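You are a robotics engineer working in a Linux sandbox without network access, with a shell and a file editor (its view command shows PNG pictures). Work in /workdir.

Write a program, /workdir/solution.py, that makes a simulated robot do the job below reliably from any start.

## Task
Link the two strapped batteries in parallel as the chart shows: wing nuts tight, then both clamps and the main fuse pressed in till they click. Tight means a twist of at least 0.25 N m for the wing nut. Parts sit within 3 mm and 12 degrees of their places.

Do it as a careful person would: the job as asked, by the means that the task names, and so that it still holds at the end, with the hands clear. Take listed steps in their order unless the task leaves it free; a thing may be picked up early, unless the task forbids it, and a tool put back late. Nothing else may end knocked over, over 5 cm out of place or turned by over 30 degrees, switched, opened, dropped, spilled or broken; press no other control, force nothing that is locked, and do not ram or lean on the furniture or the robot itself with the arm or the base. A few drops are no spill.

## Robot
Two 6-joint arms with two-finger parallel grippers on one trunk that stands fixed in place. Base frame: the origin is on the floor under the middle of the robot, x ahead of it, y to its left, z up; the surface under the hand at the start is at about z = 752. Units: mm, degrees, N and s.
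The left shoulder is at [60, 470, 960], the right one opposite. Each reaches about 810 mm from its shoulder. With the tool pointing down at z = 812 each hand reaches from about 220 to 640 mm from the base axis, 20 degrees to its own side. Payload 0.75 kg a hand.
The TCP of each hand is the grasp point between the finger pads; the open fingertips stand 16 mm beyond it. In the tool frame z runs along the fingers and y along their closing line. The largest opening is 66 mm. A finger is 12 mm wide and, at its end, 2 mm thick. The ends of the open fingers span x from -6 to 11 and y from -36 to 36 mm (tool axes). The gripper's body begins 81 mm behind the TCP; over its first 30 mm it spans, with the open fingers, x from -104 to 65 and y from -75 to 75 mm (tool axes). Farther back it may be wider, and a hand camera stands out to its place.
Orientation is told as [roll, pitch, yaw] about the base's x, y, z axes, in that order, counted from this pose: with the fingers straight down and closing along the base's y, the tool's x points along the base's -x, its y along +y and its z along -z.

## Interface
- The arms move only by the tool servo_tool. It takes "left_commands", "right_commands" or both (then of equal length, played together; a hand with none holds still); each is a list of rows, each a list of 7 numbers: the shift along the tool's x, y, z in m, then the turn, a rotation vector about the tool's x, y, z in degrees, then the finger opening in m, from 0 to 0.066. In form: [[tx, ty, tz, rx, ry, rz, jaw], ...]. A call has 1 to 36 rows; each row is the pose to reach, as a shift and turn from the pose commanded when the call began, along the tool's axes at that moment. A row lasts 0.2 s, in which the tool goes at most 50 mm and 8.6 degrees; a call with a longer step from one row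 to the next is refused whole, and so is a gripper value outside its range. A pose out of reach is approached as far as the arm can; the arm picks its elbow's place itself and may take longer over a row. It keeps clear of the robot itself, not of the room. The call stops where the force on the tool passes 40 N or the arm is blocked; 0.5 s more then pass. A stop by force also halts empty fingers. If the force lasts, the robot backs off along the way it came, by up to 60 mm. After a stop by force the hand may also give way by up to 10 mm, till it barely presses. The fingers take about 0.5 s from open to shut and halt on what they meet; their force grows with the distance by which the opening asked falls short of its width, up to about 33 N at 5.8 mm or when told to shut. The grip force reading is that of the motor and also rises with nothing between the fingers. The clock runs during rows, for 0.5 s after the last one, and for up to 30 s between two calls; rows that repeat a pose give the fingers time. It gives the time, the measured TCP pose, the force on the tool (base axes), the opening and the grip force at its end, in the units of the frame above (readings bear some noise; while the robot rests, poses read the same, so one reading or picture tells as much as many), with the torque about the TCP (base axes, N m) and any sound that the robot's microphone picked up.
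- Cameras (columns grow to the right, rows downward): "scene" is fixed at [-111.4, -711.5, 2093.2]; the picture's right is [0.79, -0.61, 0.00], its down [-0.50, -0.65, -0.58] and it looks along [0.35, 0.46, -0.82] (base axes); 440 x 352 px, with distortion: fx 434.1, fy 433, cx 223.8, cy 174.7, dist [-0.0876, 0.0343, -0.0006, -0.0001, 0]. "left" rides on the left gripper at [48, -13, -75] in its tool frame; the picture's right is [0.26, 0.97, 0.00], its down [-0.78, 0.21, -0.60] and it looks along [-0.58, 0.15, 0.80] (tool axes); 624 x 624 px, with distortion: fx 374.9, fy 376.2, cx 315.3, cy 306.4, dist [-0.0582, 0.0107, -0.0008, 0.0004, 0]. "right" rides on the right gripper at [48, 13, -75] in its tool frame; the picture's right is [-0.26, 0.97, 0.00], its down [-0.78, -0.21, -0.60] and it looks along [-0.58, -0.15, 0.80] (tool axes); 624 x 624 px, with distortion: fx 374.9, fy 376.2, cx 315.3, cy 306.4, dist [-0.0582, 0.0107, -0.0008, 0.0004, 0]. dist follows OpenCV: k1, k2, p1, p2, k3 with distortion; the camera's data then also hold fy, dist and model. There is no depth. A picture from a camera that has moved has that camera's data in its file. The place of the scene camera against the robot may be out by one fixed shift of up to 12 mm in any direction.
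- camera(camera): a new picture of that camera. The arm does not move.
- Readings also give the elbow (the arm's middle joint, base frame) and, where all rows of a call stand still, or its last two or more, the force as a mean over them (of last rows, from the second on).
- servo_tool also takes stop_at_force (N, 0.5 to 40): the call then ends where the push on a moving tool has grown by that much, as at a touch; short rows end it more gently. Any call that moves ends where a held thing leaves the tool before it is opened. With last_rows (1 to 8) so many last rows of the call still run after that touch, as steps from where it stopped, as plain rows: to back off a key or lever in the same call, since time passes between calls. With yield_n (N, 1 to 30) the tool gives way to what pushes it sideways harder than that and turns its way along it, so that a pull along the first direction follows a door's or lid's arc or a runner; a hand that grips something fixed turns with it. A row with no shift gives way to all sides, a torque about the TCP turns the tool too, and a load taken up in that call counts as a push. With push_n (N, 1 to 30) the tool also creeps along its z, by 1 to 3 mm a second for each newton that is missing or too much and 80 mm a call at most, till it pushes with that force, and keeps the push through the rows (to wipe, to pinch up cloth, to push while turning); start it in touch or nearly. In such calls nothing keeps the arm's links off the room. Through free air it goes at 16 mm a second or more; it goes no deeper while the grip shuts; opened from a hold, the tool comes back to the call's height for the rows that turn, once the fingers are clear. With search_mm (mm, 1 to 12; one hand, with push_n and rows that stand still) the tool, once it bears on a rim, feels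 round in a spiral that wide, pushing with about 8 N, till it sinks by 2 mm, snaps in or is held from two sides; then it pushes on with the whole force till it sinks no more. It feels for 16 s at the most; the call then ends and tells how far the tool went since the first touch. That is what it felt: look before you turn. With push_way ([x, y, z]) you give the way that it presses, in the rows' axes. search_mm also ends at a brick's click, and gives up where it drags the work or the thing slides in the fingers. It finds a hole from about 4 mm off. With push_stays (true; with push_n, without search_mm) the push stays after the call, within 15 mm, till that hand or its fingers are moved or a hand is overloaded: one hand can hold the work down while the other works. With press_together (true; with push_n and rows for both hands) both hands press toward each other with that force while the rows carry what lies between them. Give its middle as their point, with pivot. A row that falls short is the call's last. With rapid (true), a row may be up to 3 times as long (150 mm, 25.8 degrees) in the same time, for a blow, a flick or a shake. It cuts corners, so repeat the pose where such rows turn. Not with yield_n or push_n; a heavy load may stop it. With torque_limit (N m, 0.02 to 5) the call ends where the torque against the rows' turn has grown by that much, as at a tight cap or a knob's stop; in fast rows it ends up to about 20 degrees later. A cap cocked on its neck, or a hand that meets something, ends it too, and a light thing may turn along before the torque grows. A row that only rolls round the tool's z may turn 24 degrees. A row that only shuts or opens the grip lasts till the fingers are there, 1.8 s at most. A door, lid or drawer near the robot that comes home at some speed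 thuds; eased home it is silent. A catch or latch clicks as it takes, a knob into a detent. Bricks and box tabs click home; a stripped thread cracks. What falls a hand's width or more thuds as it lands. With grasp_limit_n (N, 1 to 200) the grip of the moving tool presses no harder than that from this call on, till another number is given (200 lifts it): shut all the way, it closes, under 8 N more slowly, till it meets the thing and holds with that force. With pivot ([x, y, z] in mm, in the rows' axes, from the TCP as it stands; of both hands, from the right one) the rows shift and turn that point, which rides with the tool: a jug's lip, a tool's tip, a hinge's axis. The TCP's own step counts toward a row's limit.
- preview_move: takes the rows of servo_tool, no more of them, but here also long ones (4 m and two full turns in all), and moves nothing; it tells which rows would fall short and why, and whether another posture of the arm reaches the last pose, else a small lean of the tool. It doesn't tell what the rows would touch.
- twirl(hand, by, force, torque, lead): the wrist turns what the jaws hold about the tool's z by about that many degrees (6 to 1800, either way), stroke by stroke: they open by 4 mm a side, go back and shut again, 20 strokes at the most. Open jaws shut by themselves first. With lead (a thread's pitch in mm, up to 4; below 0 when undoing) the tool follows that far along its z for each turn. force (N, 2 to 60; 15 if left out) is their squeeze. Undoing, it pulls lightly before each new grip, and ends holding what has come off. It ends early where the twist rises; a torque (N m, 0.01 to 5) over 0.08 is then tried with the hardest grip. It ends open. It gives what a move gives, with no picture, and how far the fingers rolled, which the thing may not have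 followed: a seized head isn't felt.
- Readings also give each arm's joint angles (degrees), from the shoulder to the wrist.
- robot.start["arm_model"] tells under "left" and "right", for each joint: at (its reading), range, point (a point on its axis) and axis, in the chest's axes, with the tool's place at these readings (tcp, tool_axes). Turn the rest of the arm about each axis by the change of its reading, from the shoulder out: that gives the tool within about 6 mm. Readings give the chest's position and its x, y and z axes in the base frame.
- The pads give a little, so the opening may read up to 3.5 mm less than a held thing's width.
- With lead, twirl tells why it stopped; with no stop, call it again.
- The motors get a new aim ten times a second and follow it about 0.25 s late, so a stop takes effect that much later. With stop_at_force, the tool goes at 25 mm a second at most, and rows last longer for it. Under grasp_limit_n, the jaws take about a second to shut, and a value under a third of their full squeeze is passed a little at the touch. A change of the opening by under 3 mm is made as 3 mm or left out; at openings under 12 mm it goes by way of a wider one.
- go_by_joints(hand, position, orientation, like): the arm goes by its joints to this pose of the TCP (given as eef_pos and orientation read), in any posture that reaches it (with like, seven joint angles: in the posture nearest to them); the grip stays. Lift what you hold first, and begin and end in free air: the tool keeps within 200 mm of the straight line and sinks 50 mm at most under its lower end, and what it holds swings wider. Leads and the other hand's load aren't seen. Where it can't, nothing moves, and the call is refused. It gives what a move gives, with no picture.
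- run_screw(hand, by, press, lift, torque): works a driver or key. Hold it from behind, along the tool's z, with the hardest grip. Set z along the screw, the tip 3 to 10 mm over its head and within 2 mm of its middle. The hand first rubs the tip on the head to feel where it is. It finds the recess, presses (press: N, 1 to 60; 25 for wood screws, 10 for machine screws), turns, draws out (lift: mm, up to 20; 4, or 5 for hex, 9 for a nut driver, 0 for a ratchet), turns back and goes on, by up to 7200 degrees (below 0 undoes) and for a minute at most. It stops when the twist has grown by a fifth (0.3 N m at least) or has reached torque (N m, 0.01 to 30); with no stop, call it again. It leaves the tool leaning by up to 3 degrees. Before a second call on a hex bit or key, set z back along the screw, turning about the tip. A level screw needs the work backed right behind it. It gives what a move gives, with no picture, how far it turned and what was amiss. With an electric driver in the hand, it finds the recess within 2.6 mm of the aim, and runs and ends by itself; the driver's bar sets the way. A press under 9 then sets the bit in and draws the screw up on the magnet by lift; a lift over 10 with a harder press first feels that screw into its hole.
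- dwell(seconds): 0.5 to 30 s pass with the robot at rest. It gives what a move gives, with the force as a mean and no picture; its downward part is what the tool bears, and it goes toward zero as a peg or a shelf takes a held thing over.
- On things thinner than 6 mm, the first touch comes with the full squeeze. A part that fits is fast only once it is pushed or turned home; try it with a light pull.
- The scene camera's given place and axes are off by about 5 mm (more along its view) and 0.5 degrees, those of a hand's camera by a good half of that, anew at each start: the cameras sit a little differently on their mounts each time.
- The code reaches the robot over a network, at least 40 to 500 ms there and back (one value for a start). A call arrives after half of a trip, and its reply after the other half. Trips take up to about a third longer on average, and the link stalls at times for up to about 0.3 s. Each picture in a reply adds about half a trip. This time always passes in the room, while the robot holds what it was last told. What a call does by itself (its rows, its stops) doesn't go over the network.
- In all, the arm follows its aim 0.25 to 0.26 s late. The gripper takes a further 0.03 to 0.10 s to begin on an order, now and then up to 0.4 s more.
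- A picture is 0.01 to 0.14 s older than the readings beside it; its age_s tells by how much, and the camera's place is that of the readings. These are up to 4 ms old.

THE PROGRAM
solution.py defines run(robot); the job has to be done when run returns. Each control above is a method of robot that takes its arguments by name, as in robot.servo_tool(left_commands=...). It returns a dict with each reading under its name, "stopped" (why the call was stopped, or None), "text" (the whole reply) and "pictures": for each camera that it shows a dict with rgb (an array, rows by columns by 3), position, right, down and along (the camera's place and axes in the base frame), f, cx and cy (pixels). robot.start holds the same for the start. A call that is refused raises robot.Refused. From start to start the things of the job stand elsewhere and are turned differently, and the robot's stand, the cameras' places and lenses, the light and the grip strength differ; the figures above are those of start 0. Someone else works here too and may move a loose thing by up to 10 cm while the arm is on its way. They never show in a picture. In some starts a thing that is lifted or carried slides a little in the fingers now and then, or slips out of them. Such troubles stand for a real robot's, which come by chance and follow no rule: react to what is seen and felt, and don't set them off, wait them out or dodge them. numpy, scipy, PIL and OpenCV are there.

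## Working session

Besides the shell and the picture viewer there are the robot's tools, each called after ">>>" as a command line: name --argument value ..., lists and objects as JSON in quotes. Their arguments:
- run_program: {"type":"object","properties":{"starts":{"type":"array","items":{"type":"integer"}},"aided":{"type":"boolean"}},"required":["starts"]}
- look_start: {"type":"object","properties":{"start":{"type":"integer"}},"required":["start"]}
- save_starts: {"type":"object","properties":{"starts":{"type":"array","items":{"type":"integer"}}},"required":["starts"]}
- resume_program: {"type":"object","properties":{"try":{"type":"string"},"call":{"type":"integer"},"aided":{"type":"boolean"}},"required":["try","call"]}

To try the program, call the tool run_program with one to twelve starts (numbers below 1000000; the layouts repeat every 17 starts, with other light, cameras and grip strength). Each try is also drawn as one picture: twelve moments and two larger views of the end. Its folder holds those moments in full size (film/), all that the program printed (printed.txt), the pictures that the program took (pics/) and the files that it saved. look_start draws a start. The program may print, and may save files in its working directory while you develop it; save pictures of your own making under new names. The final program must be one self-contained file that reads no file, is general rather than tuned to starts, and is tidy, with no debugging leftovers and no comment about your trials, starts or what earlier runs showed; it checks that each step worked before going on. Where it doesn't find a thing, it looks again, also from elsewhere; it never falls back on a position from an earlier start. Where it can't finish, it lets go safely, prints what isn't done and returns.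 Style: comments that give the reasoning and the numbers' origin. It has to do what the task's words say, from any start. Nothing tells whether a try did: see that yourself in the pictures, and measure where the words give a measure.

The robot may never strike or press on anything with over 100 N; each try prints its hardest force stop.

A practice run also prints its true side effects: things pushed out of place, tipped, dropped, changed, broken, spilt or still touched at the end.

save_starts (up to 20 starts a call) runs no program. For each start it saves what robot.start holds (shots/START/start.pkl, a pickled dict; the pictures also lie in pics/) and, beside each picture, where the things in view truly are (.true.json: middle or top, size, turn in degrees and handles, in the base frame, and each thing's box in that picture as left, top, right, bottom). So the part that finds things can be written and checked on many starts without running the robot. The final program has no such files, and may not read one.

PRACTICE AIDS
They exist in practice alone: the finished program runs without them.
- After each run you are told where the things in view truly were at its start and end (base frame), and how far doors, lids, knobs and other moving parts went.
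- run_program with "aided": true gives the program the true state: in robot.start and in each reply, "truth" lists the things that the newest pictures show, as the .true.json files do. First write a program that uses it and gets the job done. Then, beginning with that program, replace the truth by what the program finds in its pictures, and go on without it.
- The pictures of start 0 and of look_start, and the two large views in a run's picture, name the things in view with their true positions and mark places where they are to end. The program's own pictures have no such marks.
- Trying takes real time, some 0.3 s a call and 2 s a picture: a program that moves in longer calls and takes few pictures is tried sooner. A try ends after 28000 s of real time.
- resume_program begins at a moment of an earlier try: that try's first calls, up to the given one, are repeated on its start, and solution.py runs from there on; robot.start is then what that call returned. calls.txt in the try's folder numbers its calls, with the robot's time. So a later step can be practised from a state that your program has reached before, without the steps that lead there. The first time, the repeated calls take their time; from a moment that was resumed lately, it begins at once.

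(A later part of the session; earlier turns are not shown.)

```bash
cd /workdir; cat src/p6*
```

```text
# ------------------------------------------------------------------ finding and picking

# The corners of the gripper's body (tool frame): the rail, the block opposite the camera, the camera,
# the fingers' roots and the wrist. The points halfway between them stand for its edges.
BODY = np.concatenate([box((-17, 17), (-75, 75), (-75, -98)), box((-105,), (-22, 22), (-98,)),
                       box((-115,), (-22, 22), (-120, -150)), box((55,), (-25, 25), (-73,)),
                       box((65,), (-25, 25), (-83, -110)), box((-28, 28), (-45, 45), (-50,)),
                       box((-35, 35), (-35, 35), (-200,))])
BODY = np.unique((BODY[:, None] + BODY).reshape(-1, 3) / 2, axis=0)

# Boxes to keep the body off (batteries' frame): the table, the batteries, their ridge, the chart, the posts.
OBSTACLES = np.array([[(-900, -900, -400), (900, 900, -TABLE_BELOW_WASHERS)], [(-165, -186, -400), (165, 186, -2)],
                      [(-40, -186, -400), (40, 186, 11)], [(225, -215, -400), (600, 215, 300)]]
                     + [[(x - 8, y - 8, -400), (x + 8, y + 8, POST_HEIGHT)]
                        for x in (POST_X, -POST_X) for y in (TERMINAL_Y, -TERMINAL_Y)], float)

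# The robot keeps its gripper out of this box round the arm's own base (from the shoulder; from preview_move).
ARM_BASE = np.array([[(-200, -150, -400), (122, 150, -60)]], float)

EASY_STRETCH = 580.0        # beyond it the robot's own solver trails the rows
# A way to hold a part: the tool's pose in the part's frame, and how awkward it is for the arm.
Hold = namedtuple("Hold", "tool strain")


EASY, AWKWARD = 2.5, 20.0                               # limits of the strain
PAD = np.array([4.0, 0.0, 12.0])                        # the middle of the pads' lower end


def low_hold(point, yaw, tilt, lean=0.0):
    """The tool with its pads over a point and their lowest corner just above the level z = 0."""
    tool = aimed(point, yaw, tilt, lean, PAD)
    return shifted(tool, Z * (0.5 - at(tool, box(FINGER_TIP_X, (-9, 9), (FINGER_TIP_Z,)))[:, 2].min()))


def distance_to(boxes, points):
    """The least distance of any point from any box; below zero inside one."""
    beyond = np.maximum(boxes[:, 0] - points[:, None], points[:, None] - boxes[:, 1])
    return (norm(np.maximum(beyond, 0), axis=-1) + np.minimum(beyond.max(-1), 0)).min()


def posture(arm, tool, spin=0.0):
    """The joints for a pose, with the wrist's two rolling joints together as near as may be to a spin."""
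    joints = backward(arm.hand, tool)
    joints[5] = spin + wrap(joints[3] + joints[5] - spin) - joints[3]
    return joints


def easiest(holds):
    return min(holds, key=lambda hold: hold.strain)


def bearing(arm, point):
    return heading(point - shoulder(arm.hand))


def backed_off(tool, distance):
    """A pose on the way to a grasp. Mostly back along the fingers, it keeps the part in the picture."""
    return shifted(tool, distance * unit(0.4 * Z - tool[:3, 2]))


TRAVEL_HEIGHT = 85.0        # of the TCP over the washers
CARRY_HEIGHT = 58.0         # likewise, with a small part: just over the terminals, it won't bounce far if it slips
LIFTED = 150.0              # likewise, with a link that hangs 100 mm lower, or for a move that may sink by 50


class Bench:
    """The two arms at the table: calibration, searching and picking."""

    def __init__(self, robot):
        self.rig = Rig(robot)
        self.left, self.right = self.rig.left, self.rig.right
        self.obstacles = OBSTACLES
        self.sources = {}                # for a hand that holds something, the tool's pose where it took it
        self.table_views = {}            # each arm's latest pictures of the table
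        self.nearby = {}                 # for each hand, the batteries' pose as it last showed where the hand works
        self.snapped = {}                # for each part that has snapped in, the count of pops till then
        self.retry = False               # whether the present step has been begun before

    @property
    def bank(self):
        return self.rig.calibration.bank()

    @property
    def table(self):
        return self.bank[2, 3] - TABLE_BELOW_WASHERS

    def look(self, arm):
        view = arm.look()
        view.screens.append((BATTERY_BODY, inv(view.camera) @ self.bank, 0.0))
        return view

    # -------------------------------------------------------------- getting about

    def within_reach(self, arm, tool):
        """The pose, drawn in as far as an easy stretch needs, or moved out of the way of the arm's base."""
        wrist = at(tool, -Z * WRIST_TO_TCP) - shoulder(arm.hand)
        excess = norm(wrist[:2]) - np.sqrt(EASY_STRETCH ** 2 - wrist[2] ** 2)
        return shifted(tool, X * max(4 - self.base_gap(arm, tool), 0) - way(heading(wrist)) * max(excess, 0))

    def raised(self, arm, tool, height=TRAVEL_HEIGHT):
        return self.within_reach(arm, shifted(tool, Z * max(self.bank[2, 3] + height - tool[2, 3], 0)))

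    def gap(self, tool):
        """How far the gripper's body stays from the fixed things."""
        return distance_to(self.obstacles, at(inv(self.bank) @ tool, BODY))

    def base_gap(self, arm, tool):
        """How far it stays from the arm's base, as the robot reckons it."""
        if tool[0, 3] > 420:
            return 50.0
        return distance_to(ARM_BASE + shoulder(arm.hand), at(self.rig.calibration.read_tool(arm.hand, tool, None), BODY))

    def occupy(self, place, radius, height):
        """Adds a part that now sits at a place on the batteries to the things to keep off."""
        self.obstacles = np.r_[self.obstacles, [place + [(-radius, -radius, 0), (radius, radius, height)]]]

    def rise(self, arm, height, drawing=0.0):
        """Lifts the hand off the work, drawing it back along the fingers by a share of that, and makes sure
        that it got there before it goes on sideways."""
        lift = Z * max(height, 0) - arm.tool[:3, 2] * [1, 1, 0] * np.clip(height, 0, 30) * drawing
        # A stretched arm draws in only once its fingertips are over what stands behind them.
        freed, target = shifted(arm.tool, lift * 14 / max(height, 14)), self.within_reach(arm, shifted(arm.tool, lift))
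        for _ in range(4):
            arm.go(*([freed] if arm.tool[2, 3] < freed[2, 3] - 6 else []), target, speed=12)
            if arm.tool[2, 3] > target[2, 3] - 6:
                return
            note("not risen", change_to(target, arm.tool), arm.force)
            arm.doubt = 1.0
            if norm(arm.force[:2]) > 12 and arm not in self.sources:
                # Friction holds a finger that is pressed against something: give way to the push.
                arm.go(shifted(arm.tool, 6 * unit(arm.force * [1, 1, 0])), jaw=arm.opening - 4, speed=12)
        if arm.tool[2, 3] < target[2, 3] - 0.6 * height - 6:
            raise Trouble(f"the {arm.hand} hand is caught")

    def travel(self, arm, target, jaw=None, speed=36.0, height=TRAVEL_HEIGHT):
        """Goes straight to a pose if the way is open, else up, across and down."""
        way_there = interpolated(arm.aim, target, 15, 8)
        tips = at(inv(self.bank), [at(tool, FINGERTIP) for tool in way_there])
        low = (abs(tips[:, :2]) < OBSTACLES[1, 1, :2] + 40).all(1) & (tips[:, 2] < height - 25)
        over = [self.raised(arm, arm.aim, height), self.raised(arm, target, height)]
        start, end = posture(arm, over[0], arm.joints[3] + arm.joints[5]), posture(arm, over[1])
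        if abs((end - start)[[3, 5]].sum()) > 110:
            # The shortest turn might lead past the last joint's end, so the hand turns as the joints would.
            turns = [(share, forward(arm.hand, start + share * (end - start))[:3, :3]) for share in (1 / 3, 2 / 3)]
            over[1:1] = [self.within_reach(arm, pose(between(*over, share)[:3, 3], turned)) for share, turned in turns]
        if len(over) > 2 or low.any() or min(self.gap(tool) for tool in way_there) < 15:
            self.move(arm, *over, target, jaw=jaw, speed=speed)
        else:
            self.move(arm, target, jaw=jaw, speed=speed)

    def carry(self, arm, held, goal):
        """Takes a held part to a pose, slowly and low."""
        self.travel(arm, self.within_reach(arm, goal @ inv(held)), speed=20, height=CARRY_HEIGHT)

    def move(self, arm, *targets, **options):
        stopped = arm.go(*targets, **options)
        if stopped:
            raise Trouble(f"the {arm.hand} arm was stopped: {stopped}")
        if norm(change_to(arm.tool, targets[-1])) > 35:
            raise Trouble(f"the {arm.hand} arm fell short of a pose")

    def park_pose(self, arm):
        return aimed(np.array([330, 430 * arm.side, 1070.0]))

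    def park(self, arm):
        self.nearby.pop(arm.hand, None)
        self.travel(arm, self.park_pose(arm))
        if abs(arm.joints[3]) > 90:
            self.unwind(arm)

    def unwind(self, arm):
        """Goes to the parking place by the joints, which frees a wrist that has turned over or hit an end."""
        self.rise(arm, self.bank[2, 3] + LIFTED - arm.tool[2, 3])
        parked = self.park_pose(arm)
        self.rig.call("go_by_joints", hand=arm.hand, position=parked[:3, 3].tolist(), orientation=[0, 0, 0],
                      like=np.insert(backward(arm.hand, parked), 2, 0).tolist())
        arm.lose_track()

    def strain(self, arm, tool):
        """How awkward a pose is: 1 is about the most that still works well."""
        joints, reach = posture(arm, tool), stretch(arm.hand, tool)
        gap, base_gap = self.gap(tool), self.base_gap(arm, tool)
        # A wrist that is nearly straight rolls wildly for a small turn, and may turn over.
        excess = np.array([(reach - 555) / 35, (35 - joints[4]) / 20, (joints[4] - 105) / 15, (joints[2] - 145) / 25,
                           (abs(joints[3]) - 70) / 25, (abs(joints[5]) - 135) / 30, (25 - gap) / 20, (15 - base_gap) / 12])
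        impossible = reach > FULL_REACH or abs(joints[5]) > JOINT_HIGH[5] - 5 or min(gap, base_gap) < 0
        return (np.maximum(excess, 0) ** 4).sum() + 50 * impossible

    def viewing(self, arm, point, distance):
        """An easy pose with a point this far before the fingertips, where they hide nothing."""
        options = [backed_off(aimed(point, bearing(arm, point), tilt, 0, FINGERTIP), distance) for tilt in range(10, 50, 5)]
        return self.within_reach(arm, min(options, key=lambda tool: self.strain(arm, tool)))

    # -------------------------------------------------------------- calibration

    def calibrate(self):
        arms = self.left, self.right
        self.rig.play({arm: arm.rows([self.park_pose(arm)]) for arm in arms})
        for arm in arms:
            self.measure_mount(arm)
            self.first_sight(arm)
            side, learnt = arm.side, 0
            # Widely different turns of the hand tell the joints' errors apart.
            for place, yaw, tilt, lean in (((-150, 110, 130), -70, 0, 0), ((-170, 90, 90), 50, 15, 0),
                                           ((0, 130, 90), -10, 27, -14), ((-160, 100, 70), -15, 5, 0)):
                tool = aimed(at(self.bank, np.array(place) * [1, side, 1]), yaw * side, tilt, lean * side)
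                self.move(arm, self.within_reach(arm, tool))
                view = arm.look()
                learnt += view.learn_bank(view.bank_match()) or view.learn_bank(view.first_bank_match())
            note("calibrated", arm.hand, learnt, self.rig.calibration.state[Calibration.JOINTS[arm.hand]], self.rig.calibration.state[Calibration.MOUNT[arm.hand]], self.bank[:3, 3])
            if learnt < 2:
                raise Trouble(f"the {arm.hand} camera could not be calibrated")
            self.move(arm, self.park_pose(arm))

    def measure_mount(self, arm):
        """Finds the camera's seat from the fingers' outline against the table, at three openings."""
        views = []
        for shift, jaw in (((0, -20, -150), 45), ((-30, -20, -100), 25), ((30, 0, 0), 66)):
            self.move(arm, shifted(self.park_pose(arm), np.array(shift) * [1, arm.side, 1]), jaw=jaw)
            views.append(arm.look())
        tries = [[view.finger_match(guess) for view in views] for view in views for guess in view.finger_guesses()]
        best = max(tries, key=lambda fits: sum(worth for _, worth in fits))
        note("fingers", [round(found.share, 2) for found, _ in best], sorted({round(sum(w for _, w in fits) / sum(w for _, w in best), 2) for fits in tries})[-4:])
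        if max(found.share for found, _ in best) < 0.5:
            raise Trouble(f"the {arm.hand} camera does not show the fingers")
        for view, (found, _) in zip(views, best):
            view.learn_fingers(found)

    def first_sight(self, arm):
        """Looks for the batteries from places along the table's front."""
        for shift in (70, 0, 140, -50):
            self.move(arm, self.within_reach(arm, aimed(np.array([285, self.bank[1, 3] + shift * arm.side, 1115]),
                                                        -20 * arm.side, 12)))
            view = arm.look()
            found = view.first_bank_match()
            note("first", found.share, found.count)
            if found.count > 200 and view.learn_bank(found):
                return
        raise Trouble("the batteries were not found")

    # -------------------------------------------------------------- searching

    def on_table(self, arm, points):
        """Which points lie on this arm's part of the table, off the batteries and not behind them."""
        x, y, _ = at(inv(self.bank), points).T
        return (((y * arm.side > np.where(x > 200, 260, 186)) | (x < -165) & (y * arm.side > -60))
                & (norm(points[:, :2] - shoulder(arm.hand)[:2], axis=1) < 760) & (points[:, 0] > 150))

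    def on_top(self, points):
        """Which points lie on the batteries, away from the studs: what is there has been fitted."""
        x, y, _ = abs(at(inv(self.bank), points)).T
        return (x < 170) & (y < 190) & (np.hypot(x - STUD_X, y - TERMINAL_Y) > 12)

    def viewpoints(self, arm):
        """Places to look from, each with whether it is for the table. The open fingers hide two wedges of
        each picture, so they overlap. A part is on the batteries only if it has fallen there."""
        middle = (self.bank[1, 3] + (186 + 660) * arm.side) / 2
        for x, aside, z, tilt in ((340, -50, 1040, -15), (400, -130, 1030, -15), (340, 40, 1040, -15),
                                  (520, -20, 1000, 0), (520, -110, 1000, 0), (270, -130, 1030, -20)):
            yield self.within_reach(arm, aimed(np.array([x, middle + aside * arm.side, z]), 0, tilt)), True
        for x, y in ((-110, 110), (90, 110), (-110, 0), (90, 0)) if self.retry else ():
            yield self.viewing(arm, at(self.bank, (x, y * arm.side, 0)), 130), False

    def sightings(self, arm, part, choose, limits):
        """Poses at which the part seems to lie, looking from one place after another, in one round for
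        each limit of strain."""
        for limit in limits:
            doubtful = []
            for viewpoint, table in self.viewpoints(arm):
                self.travel(arm, viewpoint, jaw=66)
                view = self.look(arm)
                if table:
                    # The fuse lies 8 mm higher on its rest.
                    fits = view.scan(part, self.table + 5 * (part is FUSE), lambda points: self.on_table(arm, points))
                    self.table_views[arm] = self.table_views.get(arm, [])[-5:] + [view]
                else:
                    fits = view.scan(ON_DARK.get(part.name, part), self.bank[2, 3] - 1.5, self.on_top)
                note("scan", part.name, [(round(fit.share, 2), fit.pose[:2, 3].round()) for fit in fits[:3]])
                rated = [(choose(rested(part, fit.pose)).strain, fit) for fit in fits
                         if fit.share > 0.4 and not view.reddened(part, fit.pose)]
                for strain, fit in sorted(rated, key=lambda one: one[0] - 4 * one[1].share):
                    if strain < limit and fit.share > 0.52:
                        yield rested(part, fit.pose)
                    elif strain < limit:
                        doubtful.append(fit)
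            for fit in sorted(doubtful, key=lambda fit: -fit.share)[:3]:
                yield rested(part, fit.pose)

    def find_again(self, arm, part, found):
        """The part's pose from close by, or None: it may have been moved since it was seen."""
        fit = self.look(arm).find(part.shape, [found], spread(4, 4, 3.5, 1.5, 1.5, 5), 4)
        note("again", part.name, round(fit.share, 2), int(fit.count), change_to(found, fit.pose).round(1))
        return rested(part, fit.pose) if fit.share > 0.48 and fit.count > 30 else None

    def take(self, arm, part, found, hold):
        """Comes down on a part, shuts the fingers and lifts it. Gives its pose in the tool, or None."""
        self.move(arm, self.within_reach(arm, backed_off(found @ hold, 28)), speed=15)
        fit = self.look(arm).find(part.shape, [found], spread(1.5, 1.5, 1.5, 0.7, 0.7, 2.5))
        note("take", fit.share, fit.count, change_to(found, fit.pose))
        if fit.share < 0.4:
            return None
        grasp = fit.pose @ hold
        self.move(arm, shifted(grasp, Z * 12), grasp, speed=7)
        # Fingertips that already stand on the ground would only be twisted by a correction.
        miss = at(arm.tool, FINGERTIP) - at(grasp, FINGERTIP)
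        if arm.force[2] > 10 and miss[2] < 6:
            grasp = shifted(grasp, Z * miss[2])
            arm.ease()
        elif part.name == NUT.name or norm(miss / [2, 2, 3]) > 1:
            arm.settle(grasp, tolerance=1.2, tries=2)
        held = inv(arm.tool) @ fit.pose
        note("at grasp", change_to(grasp, arm.tool), arm.joints, arm.force)
        if norm(change_to(grasp, arm.tool)) < 7:
            arm.grip(0)
            self.sources[arm] = grasp
            if 5 < arm.opening < part.width + 2 and not arm.go(shifted(arm.aim, Z * 24), speed=8):
                held = self.in_hand(arm, part, self.look(arm), held)
                if held is not None:
                    return held
        note("not taken", arm.opening)
        self.put_back(arm)
        return None

    def in_hand(self, arm, part, view, held):
        """Measures a held part's pose in the tool anew; it may have slid, or swung round between the pads.
        None if it isn't there."""
        swung = [turned_about(held, PAD, Y * angle) for angle in range(-75, 76, 15)]
        for guesses, doubt in (([held], 1.5), ([held], 4.5), (swung, 3)):
            covariance = in_axes(spread(*doubt * np.array([1, 1, 1, 1.5, 3, 1.5])), view.tool[:3, :3])
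            fit = view.find(part.shape, [view.tool @ guess for guess in guesses], covariance)
            note("held" if fit.share < 0.6 or norm(change_to(held, inv(view.tool) @ fit.pose)) > 4 else ".", round(fit.share, 2), int(fit.count), change_to(held, inv(view.tool) @ fit.pose), arm.opening)
            if fit.share > 0.5 and fit.count > 25 and arm.opening > 5:
                view.screens.append((part.shape, inv(view.camera) @ fit.pose, 1.0))
                return inv(view.tool) @ fit.pose
        return None

    def still_held(self, arm, part, view, held):
        held = self.in_hand(arm, part, view, held)
        if held is None:
            raise Trouble(f"the {part.name} slipped out")
        return held

    def pick(self, arm, part, found, choose):
        """Picks up a part from about where it was seen, with the hold that choose(pose) gives.
        Gives its pose in the tool, or None."""
        def approach(hold):
            self.travel(arm, self.within_reach(arm, backed_off(found @ hold.tool, 70)), part.width + part.play)
        for _ in range(3):
            approach(choose(found))
            found = self.find_again(arm, part, found)
            hold = None if found is None else choose(found)
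            if hold is None or hold.strain > AWKWARD:
                return None
            if norm(change_to(arm.tool, found @ hold.tool)[3:]) > 15:
                approach(hold)
            held = self.take(arm, part, found, hold.tool)
            if held is not None:
                return held
        return None

    def try_fetch(self, arm, part, choose, limits, found=None):
        """Picks up a part from where it has been found, or else from wherever it is sighted."""
        for found in chain([] if found is None else [found], self.sightings(arm, part, choose, limits)):
            held = self.pick(arm, part, found, choose)
            if held is not None:
                return held
        return None

    def fetch(self, arm, part, choose, found=None):
        """Finds a part and picks it up. Gives its pose in the tool."""
        held = self.try_fetch(arm, part, choose, (AWKWARD, AWKWARD), found)
        if held is None:
            raise Trouble(f"the {part.name} was not picked up")
        return held

    def set_down(self, arm, part, held, spot):
        """Lays a held part on a level, with a light touch, and lets go."""
        self.carry(arm, held, shifted(spot, Z * 38))
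        held = self.still_held(arm, part, self.look(arm), held)
        self.move(arm, shifted(spot, Z * 4) @ inv(held), speed=8)
        arm.press(3)
        arm.ease()
        note("laid", change_to(spot, arm.tool @ held), arm.force)
        self.let_go(arm)

    def let_go(self, arm, extra=14.0, height=45.0, drawing=0.4):
        """Opens the fingers and rises."""
        arm.grip(min(arm.opening + extra, 66))
        self.sources.pop(arm, None)
        self.rise(arm, height, drawing)

    def put_back(self, arm):
        """Lays what a hand still holds where it was taken from, and frees the hand."""
        if arm in self.sources and arm.opening > 5:
            source = self.sources[arm]
            if norm(change_to(arm.tool, source)) > 40:
                self.rise(arm, 25)
                self.travel(arm, self.within_reach(arm, shifted(source, Z * 25)), speed=20)
            arm.go(shifted(source, Z), speed=8, free=False)
            arm.ease()
        self.let_go(arm, drawing=0)

    def lower_onto(self, arm, part, held, goal, locate, rim, rest):
        """Lowers a held part onto its seat, which locate(view) measures. It meets a rim this high over the
        seat if it is a little off, and comes to rest this high if not. Gives the part's pose in the tool
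        and the seat's pose."""
        def tool(height):
            return shifted(goal, Z * height) @ inv(held)
        snaps = self.rig.snaps
        self.move(arm, self.within_reach(arm, tool(rim + 11)), speed=12)
        view = self.look(arm)
        held, goal = self.still_held(arm, part, view, held), locate(view)
        for _ in range(4):
            self.move(arm, tool(rim + 4), speed=6)
            arm.settle(tool(rim + 4), held[:3, 3])
            over_seat = norm(change_to(arm.tool, tool(rim + 4))[:2]) < 7        # a cable may pull the soft arm aside
            for options in ({}, {"search_mm": 5}) if over_seat else ():
                arm.press(8, **options)
                view = self.look(arm)
                held = self.still_held(arm, part, view, held)
                off = at(view.tool, held[:3, 3]) - goal[:3, 3]
                note("lowered", part.name, options, off, turn_of((view.tool @ held @ inv(goal))[:3, :3]), arm.force)
                if self.rig.snaps > snaps or norm(off[:2]) < 3 and off[2] < rest:
                    return held, goal
            arm.ease()
            self.move(arm, tool(rim + 8), speed=8)
            view = self.look(arm)
            held, goal = self.still_held(arm, part, view, held), locate(view)
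        raise Trouble(f"the {part.name} would not go onto its seat")

    def near(self, view, point):
        """The batteries' pose as it shows about a point of them. Measured in the same picture as a held
        part, it is free of what the calibration leaves over."""
        bank = self.nearby.get(view.hand, self.bank)
        for doubt in (1.2, 3.5):
            covariance = carried(spread(doubt, doubt, doubt, 0.3, 0.3, 0.4), bank[:3, 3] - at(bank, point))
            fit = view.find(BATTERIES, [self.bank, pose(at(bank, point) - self.bank[:3, :3] @ point, self.bank[:3, :3])],
                            covariance)
            note("near" if fit.share < 0.5 or norm(at(fit.pose, point) - at(self.bank, point)) > 2.5 else ".", round(fit.share, 2), int(fit.count), at(fit.pose, point) - at(self.bank, point))
            if fit.share > 0.45 and fit.count > 12:
                bank = self.nearby[view.hand] = fit.pose
                break
        return bank
```

```bash
cd /workdir; cat src/p7* src/p9*
```

```text
# ------------------------------------------------------------------ the links
# A link is stiff: its rings lie as far apart as the studs, and each lug points 28 degrees off the line
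# between them. No arm reaches both batteries' far studs, so each arm fits the ring on its own side.

LUG_SPLAY = 28.0
LINK_SWING = 8.6            # the free ring comes down 30 mm beside its stud, short of the post


def stud(arm, end):
    """A stud on this arm's side, in the batteries' frame; end is -1 for + (near) and 1 for - (far)."""
    return np.array([end * STUD_X, arm.side * TERMINAL_Y, 0.0])


class Links(Bench):
    def tipped(self, ring, tip):
        """A ring tipped about the line between the link's two studs, which doesn't lift the other ring."""
        return turned_about(ring, ring[:3, 3], -self.bank[:3, 1] * tip)

    def ring_tip(self, arm, goal, hold):
        """How far to tip a ring over its stud, with the strain then. A tipped hand reaches farther, and
        the hole still passes the stud up to 20 degrees."""
        def strain(tip):
            tool = self.tipped(shifted(goal, Z * 14), tip) @ hold
            return self.strain(arm, tool) + (tip / 15) ** 2 + max(12 - self.gap(tool), 0) ** 2 / 25
        return min((strain(tip), tip) for tip in (0, 5, 10, 15))

    def lug_hold(self, arm, found, goal):
        """The hold on a lug that suits both where it lies and where it goes."""
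        def hold(tilt, lean):
            # Close to the ring, which then levers little, but 4 mm clear of the neck: that is wider than
            # the barrel and would be pinched at a corner.
            tool = low_hold(0 * X, 0, tilt, lean)
            tool = shifted(tool, X * (23 - at(tool, (FINGER_TIP_X[1], 0, FINGER_TIP_Z))[0]))
            return Hold(tool, self.strain(arm, found @ tool) + self.ring_tip(arm, goal, tool)[0]
                        + (lean / 15) ** 2 + (tilt / 100) ** 2)
        if angle_between(found[:3, 0], goal[:3, 0]) > 85:       # the link's other end
            return Hold(hold(3, 0).tool, np.inf)
        return easiest(hold(tilt, lean) for tilt in range(3, 53, 4) for lean in (0, -5, 5, -10, 10))

    def ring_goal(self, arm, end, swing):
        """A lug on this arm's stud, with the link swung about that stud toward the posts by an angle."""
        yaw = heading(-self.bank[:3, 1] * arm.side) + (LUG_SPLAY - swing) * arm.side * end
        return upright(at(self.bank, stud(arm, end)), yaw)

    def first_ring(self, arm, lug, end, found=None):
        """Brings the link, and puts the ring by which it is carried on this arm's stud."""
        goal = self.ring_goal(arm, end, LINK_SWING)
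        held = self.fetch(arm, lug, lambda found: self.lug_hold(arm, found, goal), found)
        # Its way keeps off the table's and the batteries' edges, over which it would be lost if it slipped.
        inward = X * np.clip(self.bank[0, 3] - 65 - arm.aim[0, 3], 0, 120)
        self.move(arm, self.within_reach(arm, shifted(arm.aim, Z * 80)),
                  self.raised(arm, shifted(arm.aim, inward), LIFTED), speed=25)
        for shift, height in ((-70 * end * X, LIFTED), (0 * X, 110)):
            held = self.still_held(arm, lug, self.look(arm), held)
            if self.ring_tip(arm, goal, inv(held))[0] > AWKWARD:
                raise Trouble(f"the {lug.name} swung round in the fingers")
            self.move(arm, self.raised(arm, shifted(goal, shift) @ inv(held), height), speed=22)
        self.thread_ring(arm, lug, held, goal, stud(arm, end))
        self.park(arm)

    def free_lug(self, arm, end, swing):
        """The lug on this arm's side of a link that is swung about the other stud toward the posts."""
        pivot = at(self.bank, stud(arm, end) * [1, -1, 1])
        return turned_about(self.ring_goal(arm, end, 0), pivot, Z * swing * arm.side * end)

    def find_free_lug(self, arm, lug, end):
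        """Looks along the circle that the free ring can lie on. Gives the lug's pose, or None."""
        hold = self.lug_hold(arm, self.free_lug(arm, end, LINK_SWING), self.ring_goal(arm, end, 0)).tool
        best = None
        for swing in (LINK_SWING / 2, 20, -8):
            self.travel(arm, self.within_reach(arm, backed_off(self.free_lug(arm, end, swing) @ hold, 75)), 66)
            view = self.look(arm)
            # A cable that was bent on the way shortens the link and turns the lug; or that lies on the stud.
            for bend, height in ((0, 0), (0, 4), (12, 0), (24, 0), (0, STUD_HEIGHT)):
                bent = upright(X * bend + Z * height, bend * arm.side * end)
                guesses = [self.free_lug(arm, end, swing + more) @ bent for more in range(-10, 11, 2)]
                fit = view.find(lug.shape, guesses, spread(3, 3, 2, 3, 3, 5), 2)
                if fit.count > 30 and (best is None or fit.share ** 2 * fit.count > best.share ** 2 * best.count):
                    best = fit
                if best is not None and best.share > 0.65:
                    break
            note("second", swing, best and (best.share, best.count, change_to(self.ring_goal(arm, end, 0), best.pose)))
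            if best is not None and best.share > 0.5:
                break
        return levelled(best.pose) if best is not None and best.share > 0.42 else None

    def other_ring(self, arm, lug, end):
        """Puts the free ring of a link on this arm's stud. False if it can't be got at."""
        goal = self.ring_goal(arm, end, 0)
        for _ in range(3):
            found = self.find_free_lug(arm, lug, end)
            hold = None if found is None else self.lug_hold(arm, found, goal)
            if hold is None or hold.strain > AWKWARD:
                break
            if norm((found[:3, 3] - goal[:3, 3]) / [4, 4, 7]) < 1:         # it has dropped on by itself
                return True
            self.travel(arm, self.within_reach(arm, backed_off(found @ hold.tool, 60)), lug.width + lug.play)
            held = self.take(arm, lug, found, hold.tool)
            if held is not None:
                self.thread_ring(arm, lug, held, goal, stud(arm, end))
                return True
        self.park(arm)
        return False

    def ring_on(self, arm, lug, end):
        """The pose of the lug whose ring is on this arm's stud, or None. It then hides the brass washer."""
        place = stud(arm, end)
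        self.travel(arm, self.viewing(arm, at(self.bank, place), 55), 66)
        view = self.look(arm)
        target = at(self.near(view, place), place)
        guesses = [pose(target + Z * height, self.ring_goal(arm, end, swing)[:3, :3])
                   for height in (0, 4) for swing in range(-24, 33, 8)]
        fit = view.find(lug.shape, guesses, spread(1.5, 1.5, 2, 4, 4, 5))
        bare = view.share_of(YELLOW, target + circle(8, 0, range(0, 360, 10)))
        note("ring on", fit.share, fit.count, fit.pose[:3, 3] - target, bare)
        self.park(arm)
        on = bare < 0.35 and fit.share > 0.3 and norm((fit.pose[:3, 3] - target) / [5, 5, 9]) < 1
        return levelled(fit.pose) if on else None

    def fit_link(self, first, second, colour, end):
        lug = LUGS[colour]
        on = [arm for arm in (first, second) if self.retry and self.ring_on(arm, lug, end) is not None]
        if len(on) == 2:
            return
        if on == [second]:
            first, second = second, first
        elif not on:
            self.first_ring(first, lug, end)
        if not self.other_ring(second, lug, end):
            # The free end has swung out of reach: the link is laid anew.
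            self.first_ring(first, lug, end, self.ring_on(first, lug, end))
            self.other_ring(second, lug, end)
        # Lifting the second ring may lever the first one off, so both are looked at.
        if any(self.ring_on(arm, lug, end) is None for arm in (second, first)):
            raise Trouble(f"a {lug.name} is not on its stud")

    def thread_ring(self, arm, lug, held, goal, place):
        """Lowers a held ring over a stud. The hole has 0.6 mm of play, about what the arm can aim for, so
        the ring is rubbed round on the stud's top under a light press until the camera sees it sink."""
        def tool(height, aside=0 * Z):
            return self.tipped(pose(target + Z * height + aside, goal[:3, :3]), tip) @ inv(held)
        target, tip = goal[:3, 3], self.ring_tip(arm, goal, inv(held))[1]
        self.move(arm, self.within_reach(arm, tool(STUD_HEIGHT + 9)), speed=12)
        for attempt in range(8):
            view = self.look(arm)
            held = self.still_held(arm, lug, view, held)
            target = at(self.near(view, place), place)
            off = at(view.tool @ held, 0 * Z) - target
            note("ring", off, turn_of(view.tool[:3, :3] @ held[:3, :3] @ goal[:3, :3].T), arm.joints, stretch(arm.hand, arm.tool))
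            if off[2] < STUD_HEIGHT - 2 and norm(off[:2]) < 2.5:
                break
            if self.ring_tip(arm, goal, inv(held))[0] > AWKWARD:
                raise Trouble(f"the {lug.name} swung round in the fingers")
            self.move(arm, tool(STUD_HEIGHT + 4), speed=6)
            arm.settle(tool(STUD_HEIGHT + 4), held[:3, 3])
            low = STUD_HEIGHT - 4.5 - min(attempt, 4)
            # Across its reach the arm is so soft that a stuck ring needs a much wider lead.
            oval = turn(Z * bearing(arm, target)) * [1.5 + 0.3 * attempt, 1.5 + 1.5 * min(attempt, 3), 0]
            rubs = [tool(low, oval @ way(angle)) for angle in range(0, 361, 60)]
            arm.go(tool(low + 1), *rubs, tool(low - 1), speed=4, free=False)
        else:
            raise Trouble(f"the {lug.name} would not go over its stud")
        arm.go(tool(1.0 + 0.45 * tip), speed=5, free=False)
        self.let_go(arm, height=30)


# ------------------------------------------------------------------ the clamps, the fuse, the whole job

CLAMP_GRIP, CLAMP_PAD = Z * 17.0, np.array([4.0, 0.0, 10.0])
FUSE_PAD = np.array([4.0, 0.0, 11.0])
FUSE_HOME = pose(Z * (CLIP_FLOOR + FUSE_RADIUS), turn(Z * 90))      # in the holder's frame
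PUSHES = (16, 23, 30, 30)                                           # N; the task gives up to 30 for push fits


class Job(Nuts):
    fuse_spot = None

    def snap_in(self, arm, part, held, goal, locate, rim, rest):
        """Lowers a held part onto its seat and presses harder and harder till it is heard to snap in."""
        snaps = self.rig.snaps
        for _ in range(2):
            held, goal = self.lower_onto(arm, part, held, goal, locate, rim, rest)
            # A hand that is led straight down pushes outward as well, as its joints give.
            along = unit(-Z - 0.15 * way(bearing(arm, goal[:3, 3])))
            for force in PUSHES:
                if self.rig.snaps == snaps:
                    arm.ease((1, 1, 0))
                    arm.press(force, along)
                    note("press", force, arm.force, arm.tool[:3, 3], arm.opening)
            arm.ease()
            note("eased", arm.force, arm.tool[:3, 3])
            if self.rig.snaps > snaps:
                self.snapped[part.name] = self.rig.pops
                return goal
        raise Trouble(f"the {part.name} did not click")

    def clicked(self, part):
        """Whether a part was heard to snap in, and nothing to come off since."""
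        return self.snapped.get(part.name) == self.rig.pops

    def seated(self, arm, part, goal):
        """Whether the camera sees a part at its seat."""
        fit = self.look(arm).find(part.shape, [goal], spread(2, 2, 2, 3, 3, 6))
        note("seated", part.name, fit.share, change_to(goal, fit.pose))
        return self.clicked(part) and fit.share > 0.45 and norm((fit.pose[:3, 3] - goal[:3, 3]) / [6, 6, 5]) < 1

    def left_at(self, arm, part, goal, turns):
        """The pose of a part that an earlier attempt has left on its seat or on the rim over it, or None."""
        if not self.retry:
            return None
        self.travel(arm, self.viewing(arm, goal[:3, 3] + Z * 15, 70), 66)
        guesses = [shifted(turned_about(goal, goal[:3, 3], Z * yaw), Z * height) for height in (2, 9, 16) for yaw in turns]
        fit = self.look(arm).find(part.shape, guesses, spread(3, 3, 3, 5, 5, 7), 2)
        note("left at", part.name, fit.share, fit.count, change_to(goal, fit.pose))
        return rested(part, fit.pose) if fit.share > 0.48 and fit.count > 30 else None

    def fit_clamp(self, arm, colour, end):
        """Presses a clamp on while still holding it: its cable is twisted and would cock a loose one."""
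        clamp, place = CLAMPS[colour], np.array([end * POST_X, arm.side * TERMINAL_Y, 0.0])
        yaw = 90 * arm.side                                         # the short cable leaves toward its own side
        goal = upright(at(self.bank, place), yaw)

        def choose(found):
            def hold(yaw, tilt):
                tool = aimed(CLAMP_GRIP, yaw, tilt, 0, CLAMP_PAD)
                strain = self.strain(arm, found @ tool) + self.strain(arm, shifted(goal, Z * 25) @ tool)
                return Hold(tool, strain + (tilt / 60) ** 2 + ((yaw - 180) / 60) ** 2)
            return easiest(hold(yaw, tilt) for yaw in range(150, 211, 15) for tilt in range(0, 50, 3))
        found = self.left_at(arm, clamp, goal, range(-60, 61, 15))
        if found is None or not self.clicked(clamp) or found[2, 3] > goal[2, 3] + 6:
            held = self.fetch(arm, clamp, choose, found)
            over = self.within_reach(arm, shifted(goal, Z * 45) @ inv(held))
            self.move(arm, self.within_reach(arm, shifted(arm.aim, Z * (over[2, 3] - arm.aim[2, 3]))), over, speed=20)
            goal = self.snap_in(arm, clamp, held, goal, lambda view: upright(at(self.near(view, place), place), yaw),
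                                POST_HEIGHT, 9)
            self.let_go(arm, height=25, drawing=0)                  # the sleeve stands behind one finger
            if not self.seated(arm, clamp, shifted(goal, Z * 3)):
                raise Trouble(f"the {clamp.name} was not seen on its post")
        self.occupy(place, CAP_RADIUS, CAP_HEIGHT)
        self.park(arm)

    def fuse_hold(self, arm, found, goal, leans):
        """The hold across the fuse's middle. Being round, it may be taken and laid down with the hand leaning."""
        def hold(yaw, tilt, aside):
            tool = aimed(0 * Z, yaw, tilt, aside, FUSE_PAD)
            laid = self.fuse_goal(arm, inv(tool), goal, leans, found)[0]
            return Hold(tool, self.strain(arm, found @ tool) + laid + (tilt / 80) ** 2 + (aside / 12) ** 2)
        best = min(((yaw, tilt, 0) for yaw in (0, 180) for tilt in range(0, 31, 5)), key=lambda one: hold(*one).strain)
        return easiest(hold(yaw, best[1], aside) for yaw in (0, 180) for aside in (0, -8, 8))

    def fuse_goal(self, arm, held, goal, leans, start):
        """The turn of the fuse, end for end and about its axis, at which the arm lays it most easily,
        with the strain then."""
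        def strain(turned):
            tool = shifted(turned, Z * 15) @ inv(held)
            return (self.strain(arm, tool) + (tool[2, 1] / 1.05) ** 2
                    + (angle_between(start[:3, 0], turned[:3, 0]) / 240) ** 2)
        options = [goal @ pose(0 * Z, turn(Z * end) @ turn(X * lean)) for end in (0, 180) for lean in leans]
        return min(((strain(turned), turned) for turned in options), key=lambda one: one[0])

    def pass_fuse(self):
        """The fuse lies out of the right arm's reach, so the left one lays it on the flat of a battery.
        This is done early: once the black clamp is on, its cable may arch over the fuse's rest."""
        arm, leans = self.left, (-8, 0, 8)
        spot = self.bank @ upright((-92, -48 * np.sign(self.bank[1, 3]), FUSE_RADIUS - 2), 90)
        held = self.try_fetch(arm, FUSE, lambda found: self.fuse_hold(arm, found, spot, leans), (AWKWARD, AWKWARD))
        if held is not None:
            self.set_down(arm, FUSE, held, self.fuse_goal(arm, held, spot, leans, arm.tool @ held)[1])
            self.fuse_spot = spot
        self.park(arm)

    def find_holder(self, arm):
        for found in self.sightings(arm, HOLDER, lambda found: Hold(None, 0), (EASY, EASY)):
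            self.travel(arm, self.within_reach(arm, aimed(at(found, Z * 90), bearing(arm, found[:3, 3]), 25)))
            found = self.find_again(arm, HOLDER, found)
            if found is not None:
                return found
        raise Trouble("the fuse holder was not found")

    def fit_fuse(self):
        arm, leans = self.right, range(-40, 41, 5)
        holder = self.find_holder(arm)

        def choose(found):
            return self.fuse_hold(arm, found, holder @ FUSE_HOME, leans)
        found = self.left_at(arm, FUSE, holder @ FUSE_HOME, (0,))
        if found is not None and self.clicked(FUSE) and found[2, 3] < (holder @ FUSE_HOME)[2, 3] + 4.5:
            return self.park(arm)
        held = self.try_fetch(arm, FUSE, choose, (AWKWARD,), self.fuse_spot if found is None else found)
        if held is None:
            self.park(arm)
            self.pass_fuse()
            held = self.fetch(arm, FUSE, choose, self.fuse_spot)
        seat = inv(holder) @ self.fuse_goal(arm, held, holder @ FUSE_HOME, leans, arm.tool @ held)[1]
        note("seat", turn_of(seat[:3, :3] @ FUSE_HOME[:3, :3].T))

        def locate(view):
            fit = view.find(HOLDER.shape, [holder], spread(2.5, 2.5, 2.5, 0.5, 0.5, 1.5))
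            note("holder", fit.share, fit.count, change_to(holder, fit.pose))
            return (fit.pose if fit.share > 0.4 else holder) @ seat
        self.carry(arm, held, shifted(holder @ seat, Z * 45))
        goal = self.snap_in(arm, FUSE, held, holder @ seat, locate, 13, 9)
        self.let_go(arm, 7, 30)
        if not self.seated(arm, FUSE, goal):
            raise Trouble("the fuse was not seen in its clips")
        self.park(arm)

    def clear(self):
        """Frees both hands and takes them out of the way."""
        for arm in (self.left, self.right):
            for free in (self.put_back, self.park, self.unwind):
                try:
                    if arm in self.sources or norm(change_to(arm.tool, self.park_pose(arm))) > 40:
                        free(arm)
                except Trouble as trouble:
                    print(f"The {arm.hand} hand is not clear yet: {trouble}.")

    def steps(self):
        left, right = self.left, self.right
        return [("finding the batteries", self.calibrate),
                ("the red link", self.fit_link, right, left, RED, -1),
                ("the black link", self.fit_link, left, right, DARK, 1),
                ("the nut on the right - stud", self.fit_nut, right, 1),
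                ("the nut on the right + stud", self.fit_nut, right, -1),
                ("the nut on the left - stud", self.fit_nut, left, 1),
                ("the nut on the left + stud", self.fit_nut, left, -1),
                ("the red clamp", self.fit_clamp, right, RED, -1),
                ("laying out the fuse", self.pass_fuse),
                ("the black clamp", self.fit_clamp, left, DARK, 1),
                ("the fuse", self.fit_fuse)]

    def attempt(self, name, step, *arguments):
        """Does a step, beginning again from what it finds if something goes wrong. Tells whether it is done."""
        for attempt in range(5):
            self.retry = attempt > 0
            try:
                note("==", name)
                step(*arguments)
                return True
            except Trouble as trouble:
                print(f"Trouble with {name}: {trouble}.")
                self.clear()
        return False


def run(robot):
    job = Job(robot)
    undone = [step[0] for step in dropwhile(lambda step: job.attempt(*step), job.steps())]
    print("Not done: " + "; ".join(undone) + "." if undone else "All done.")
```

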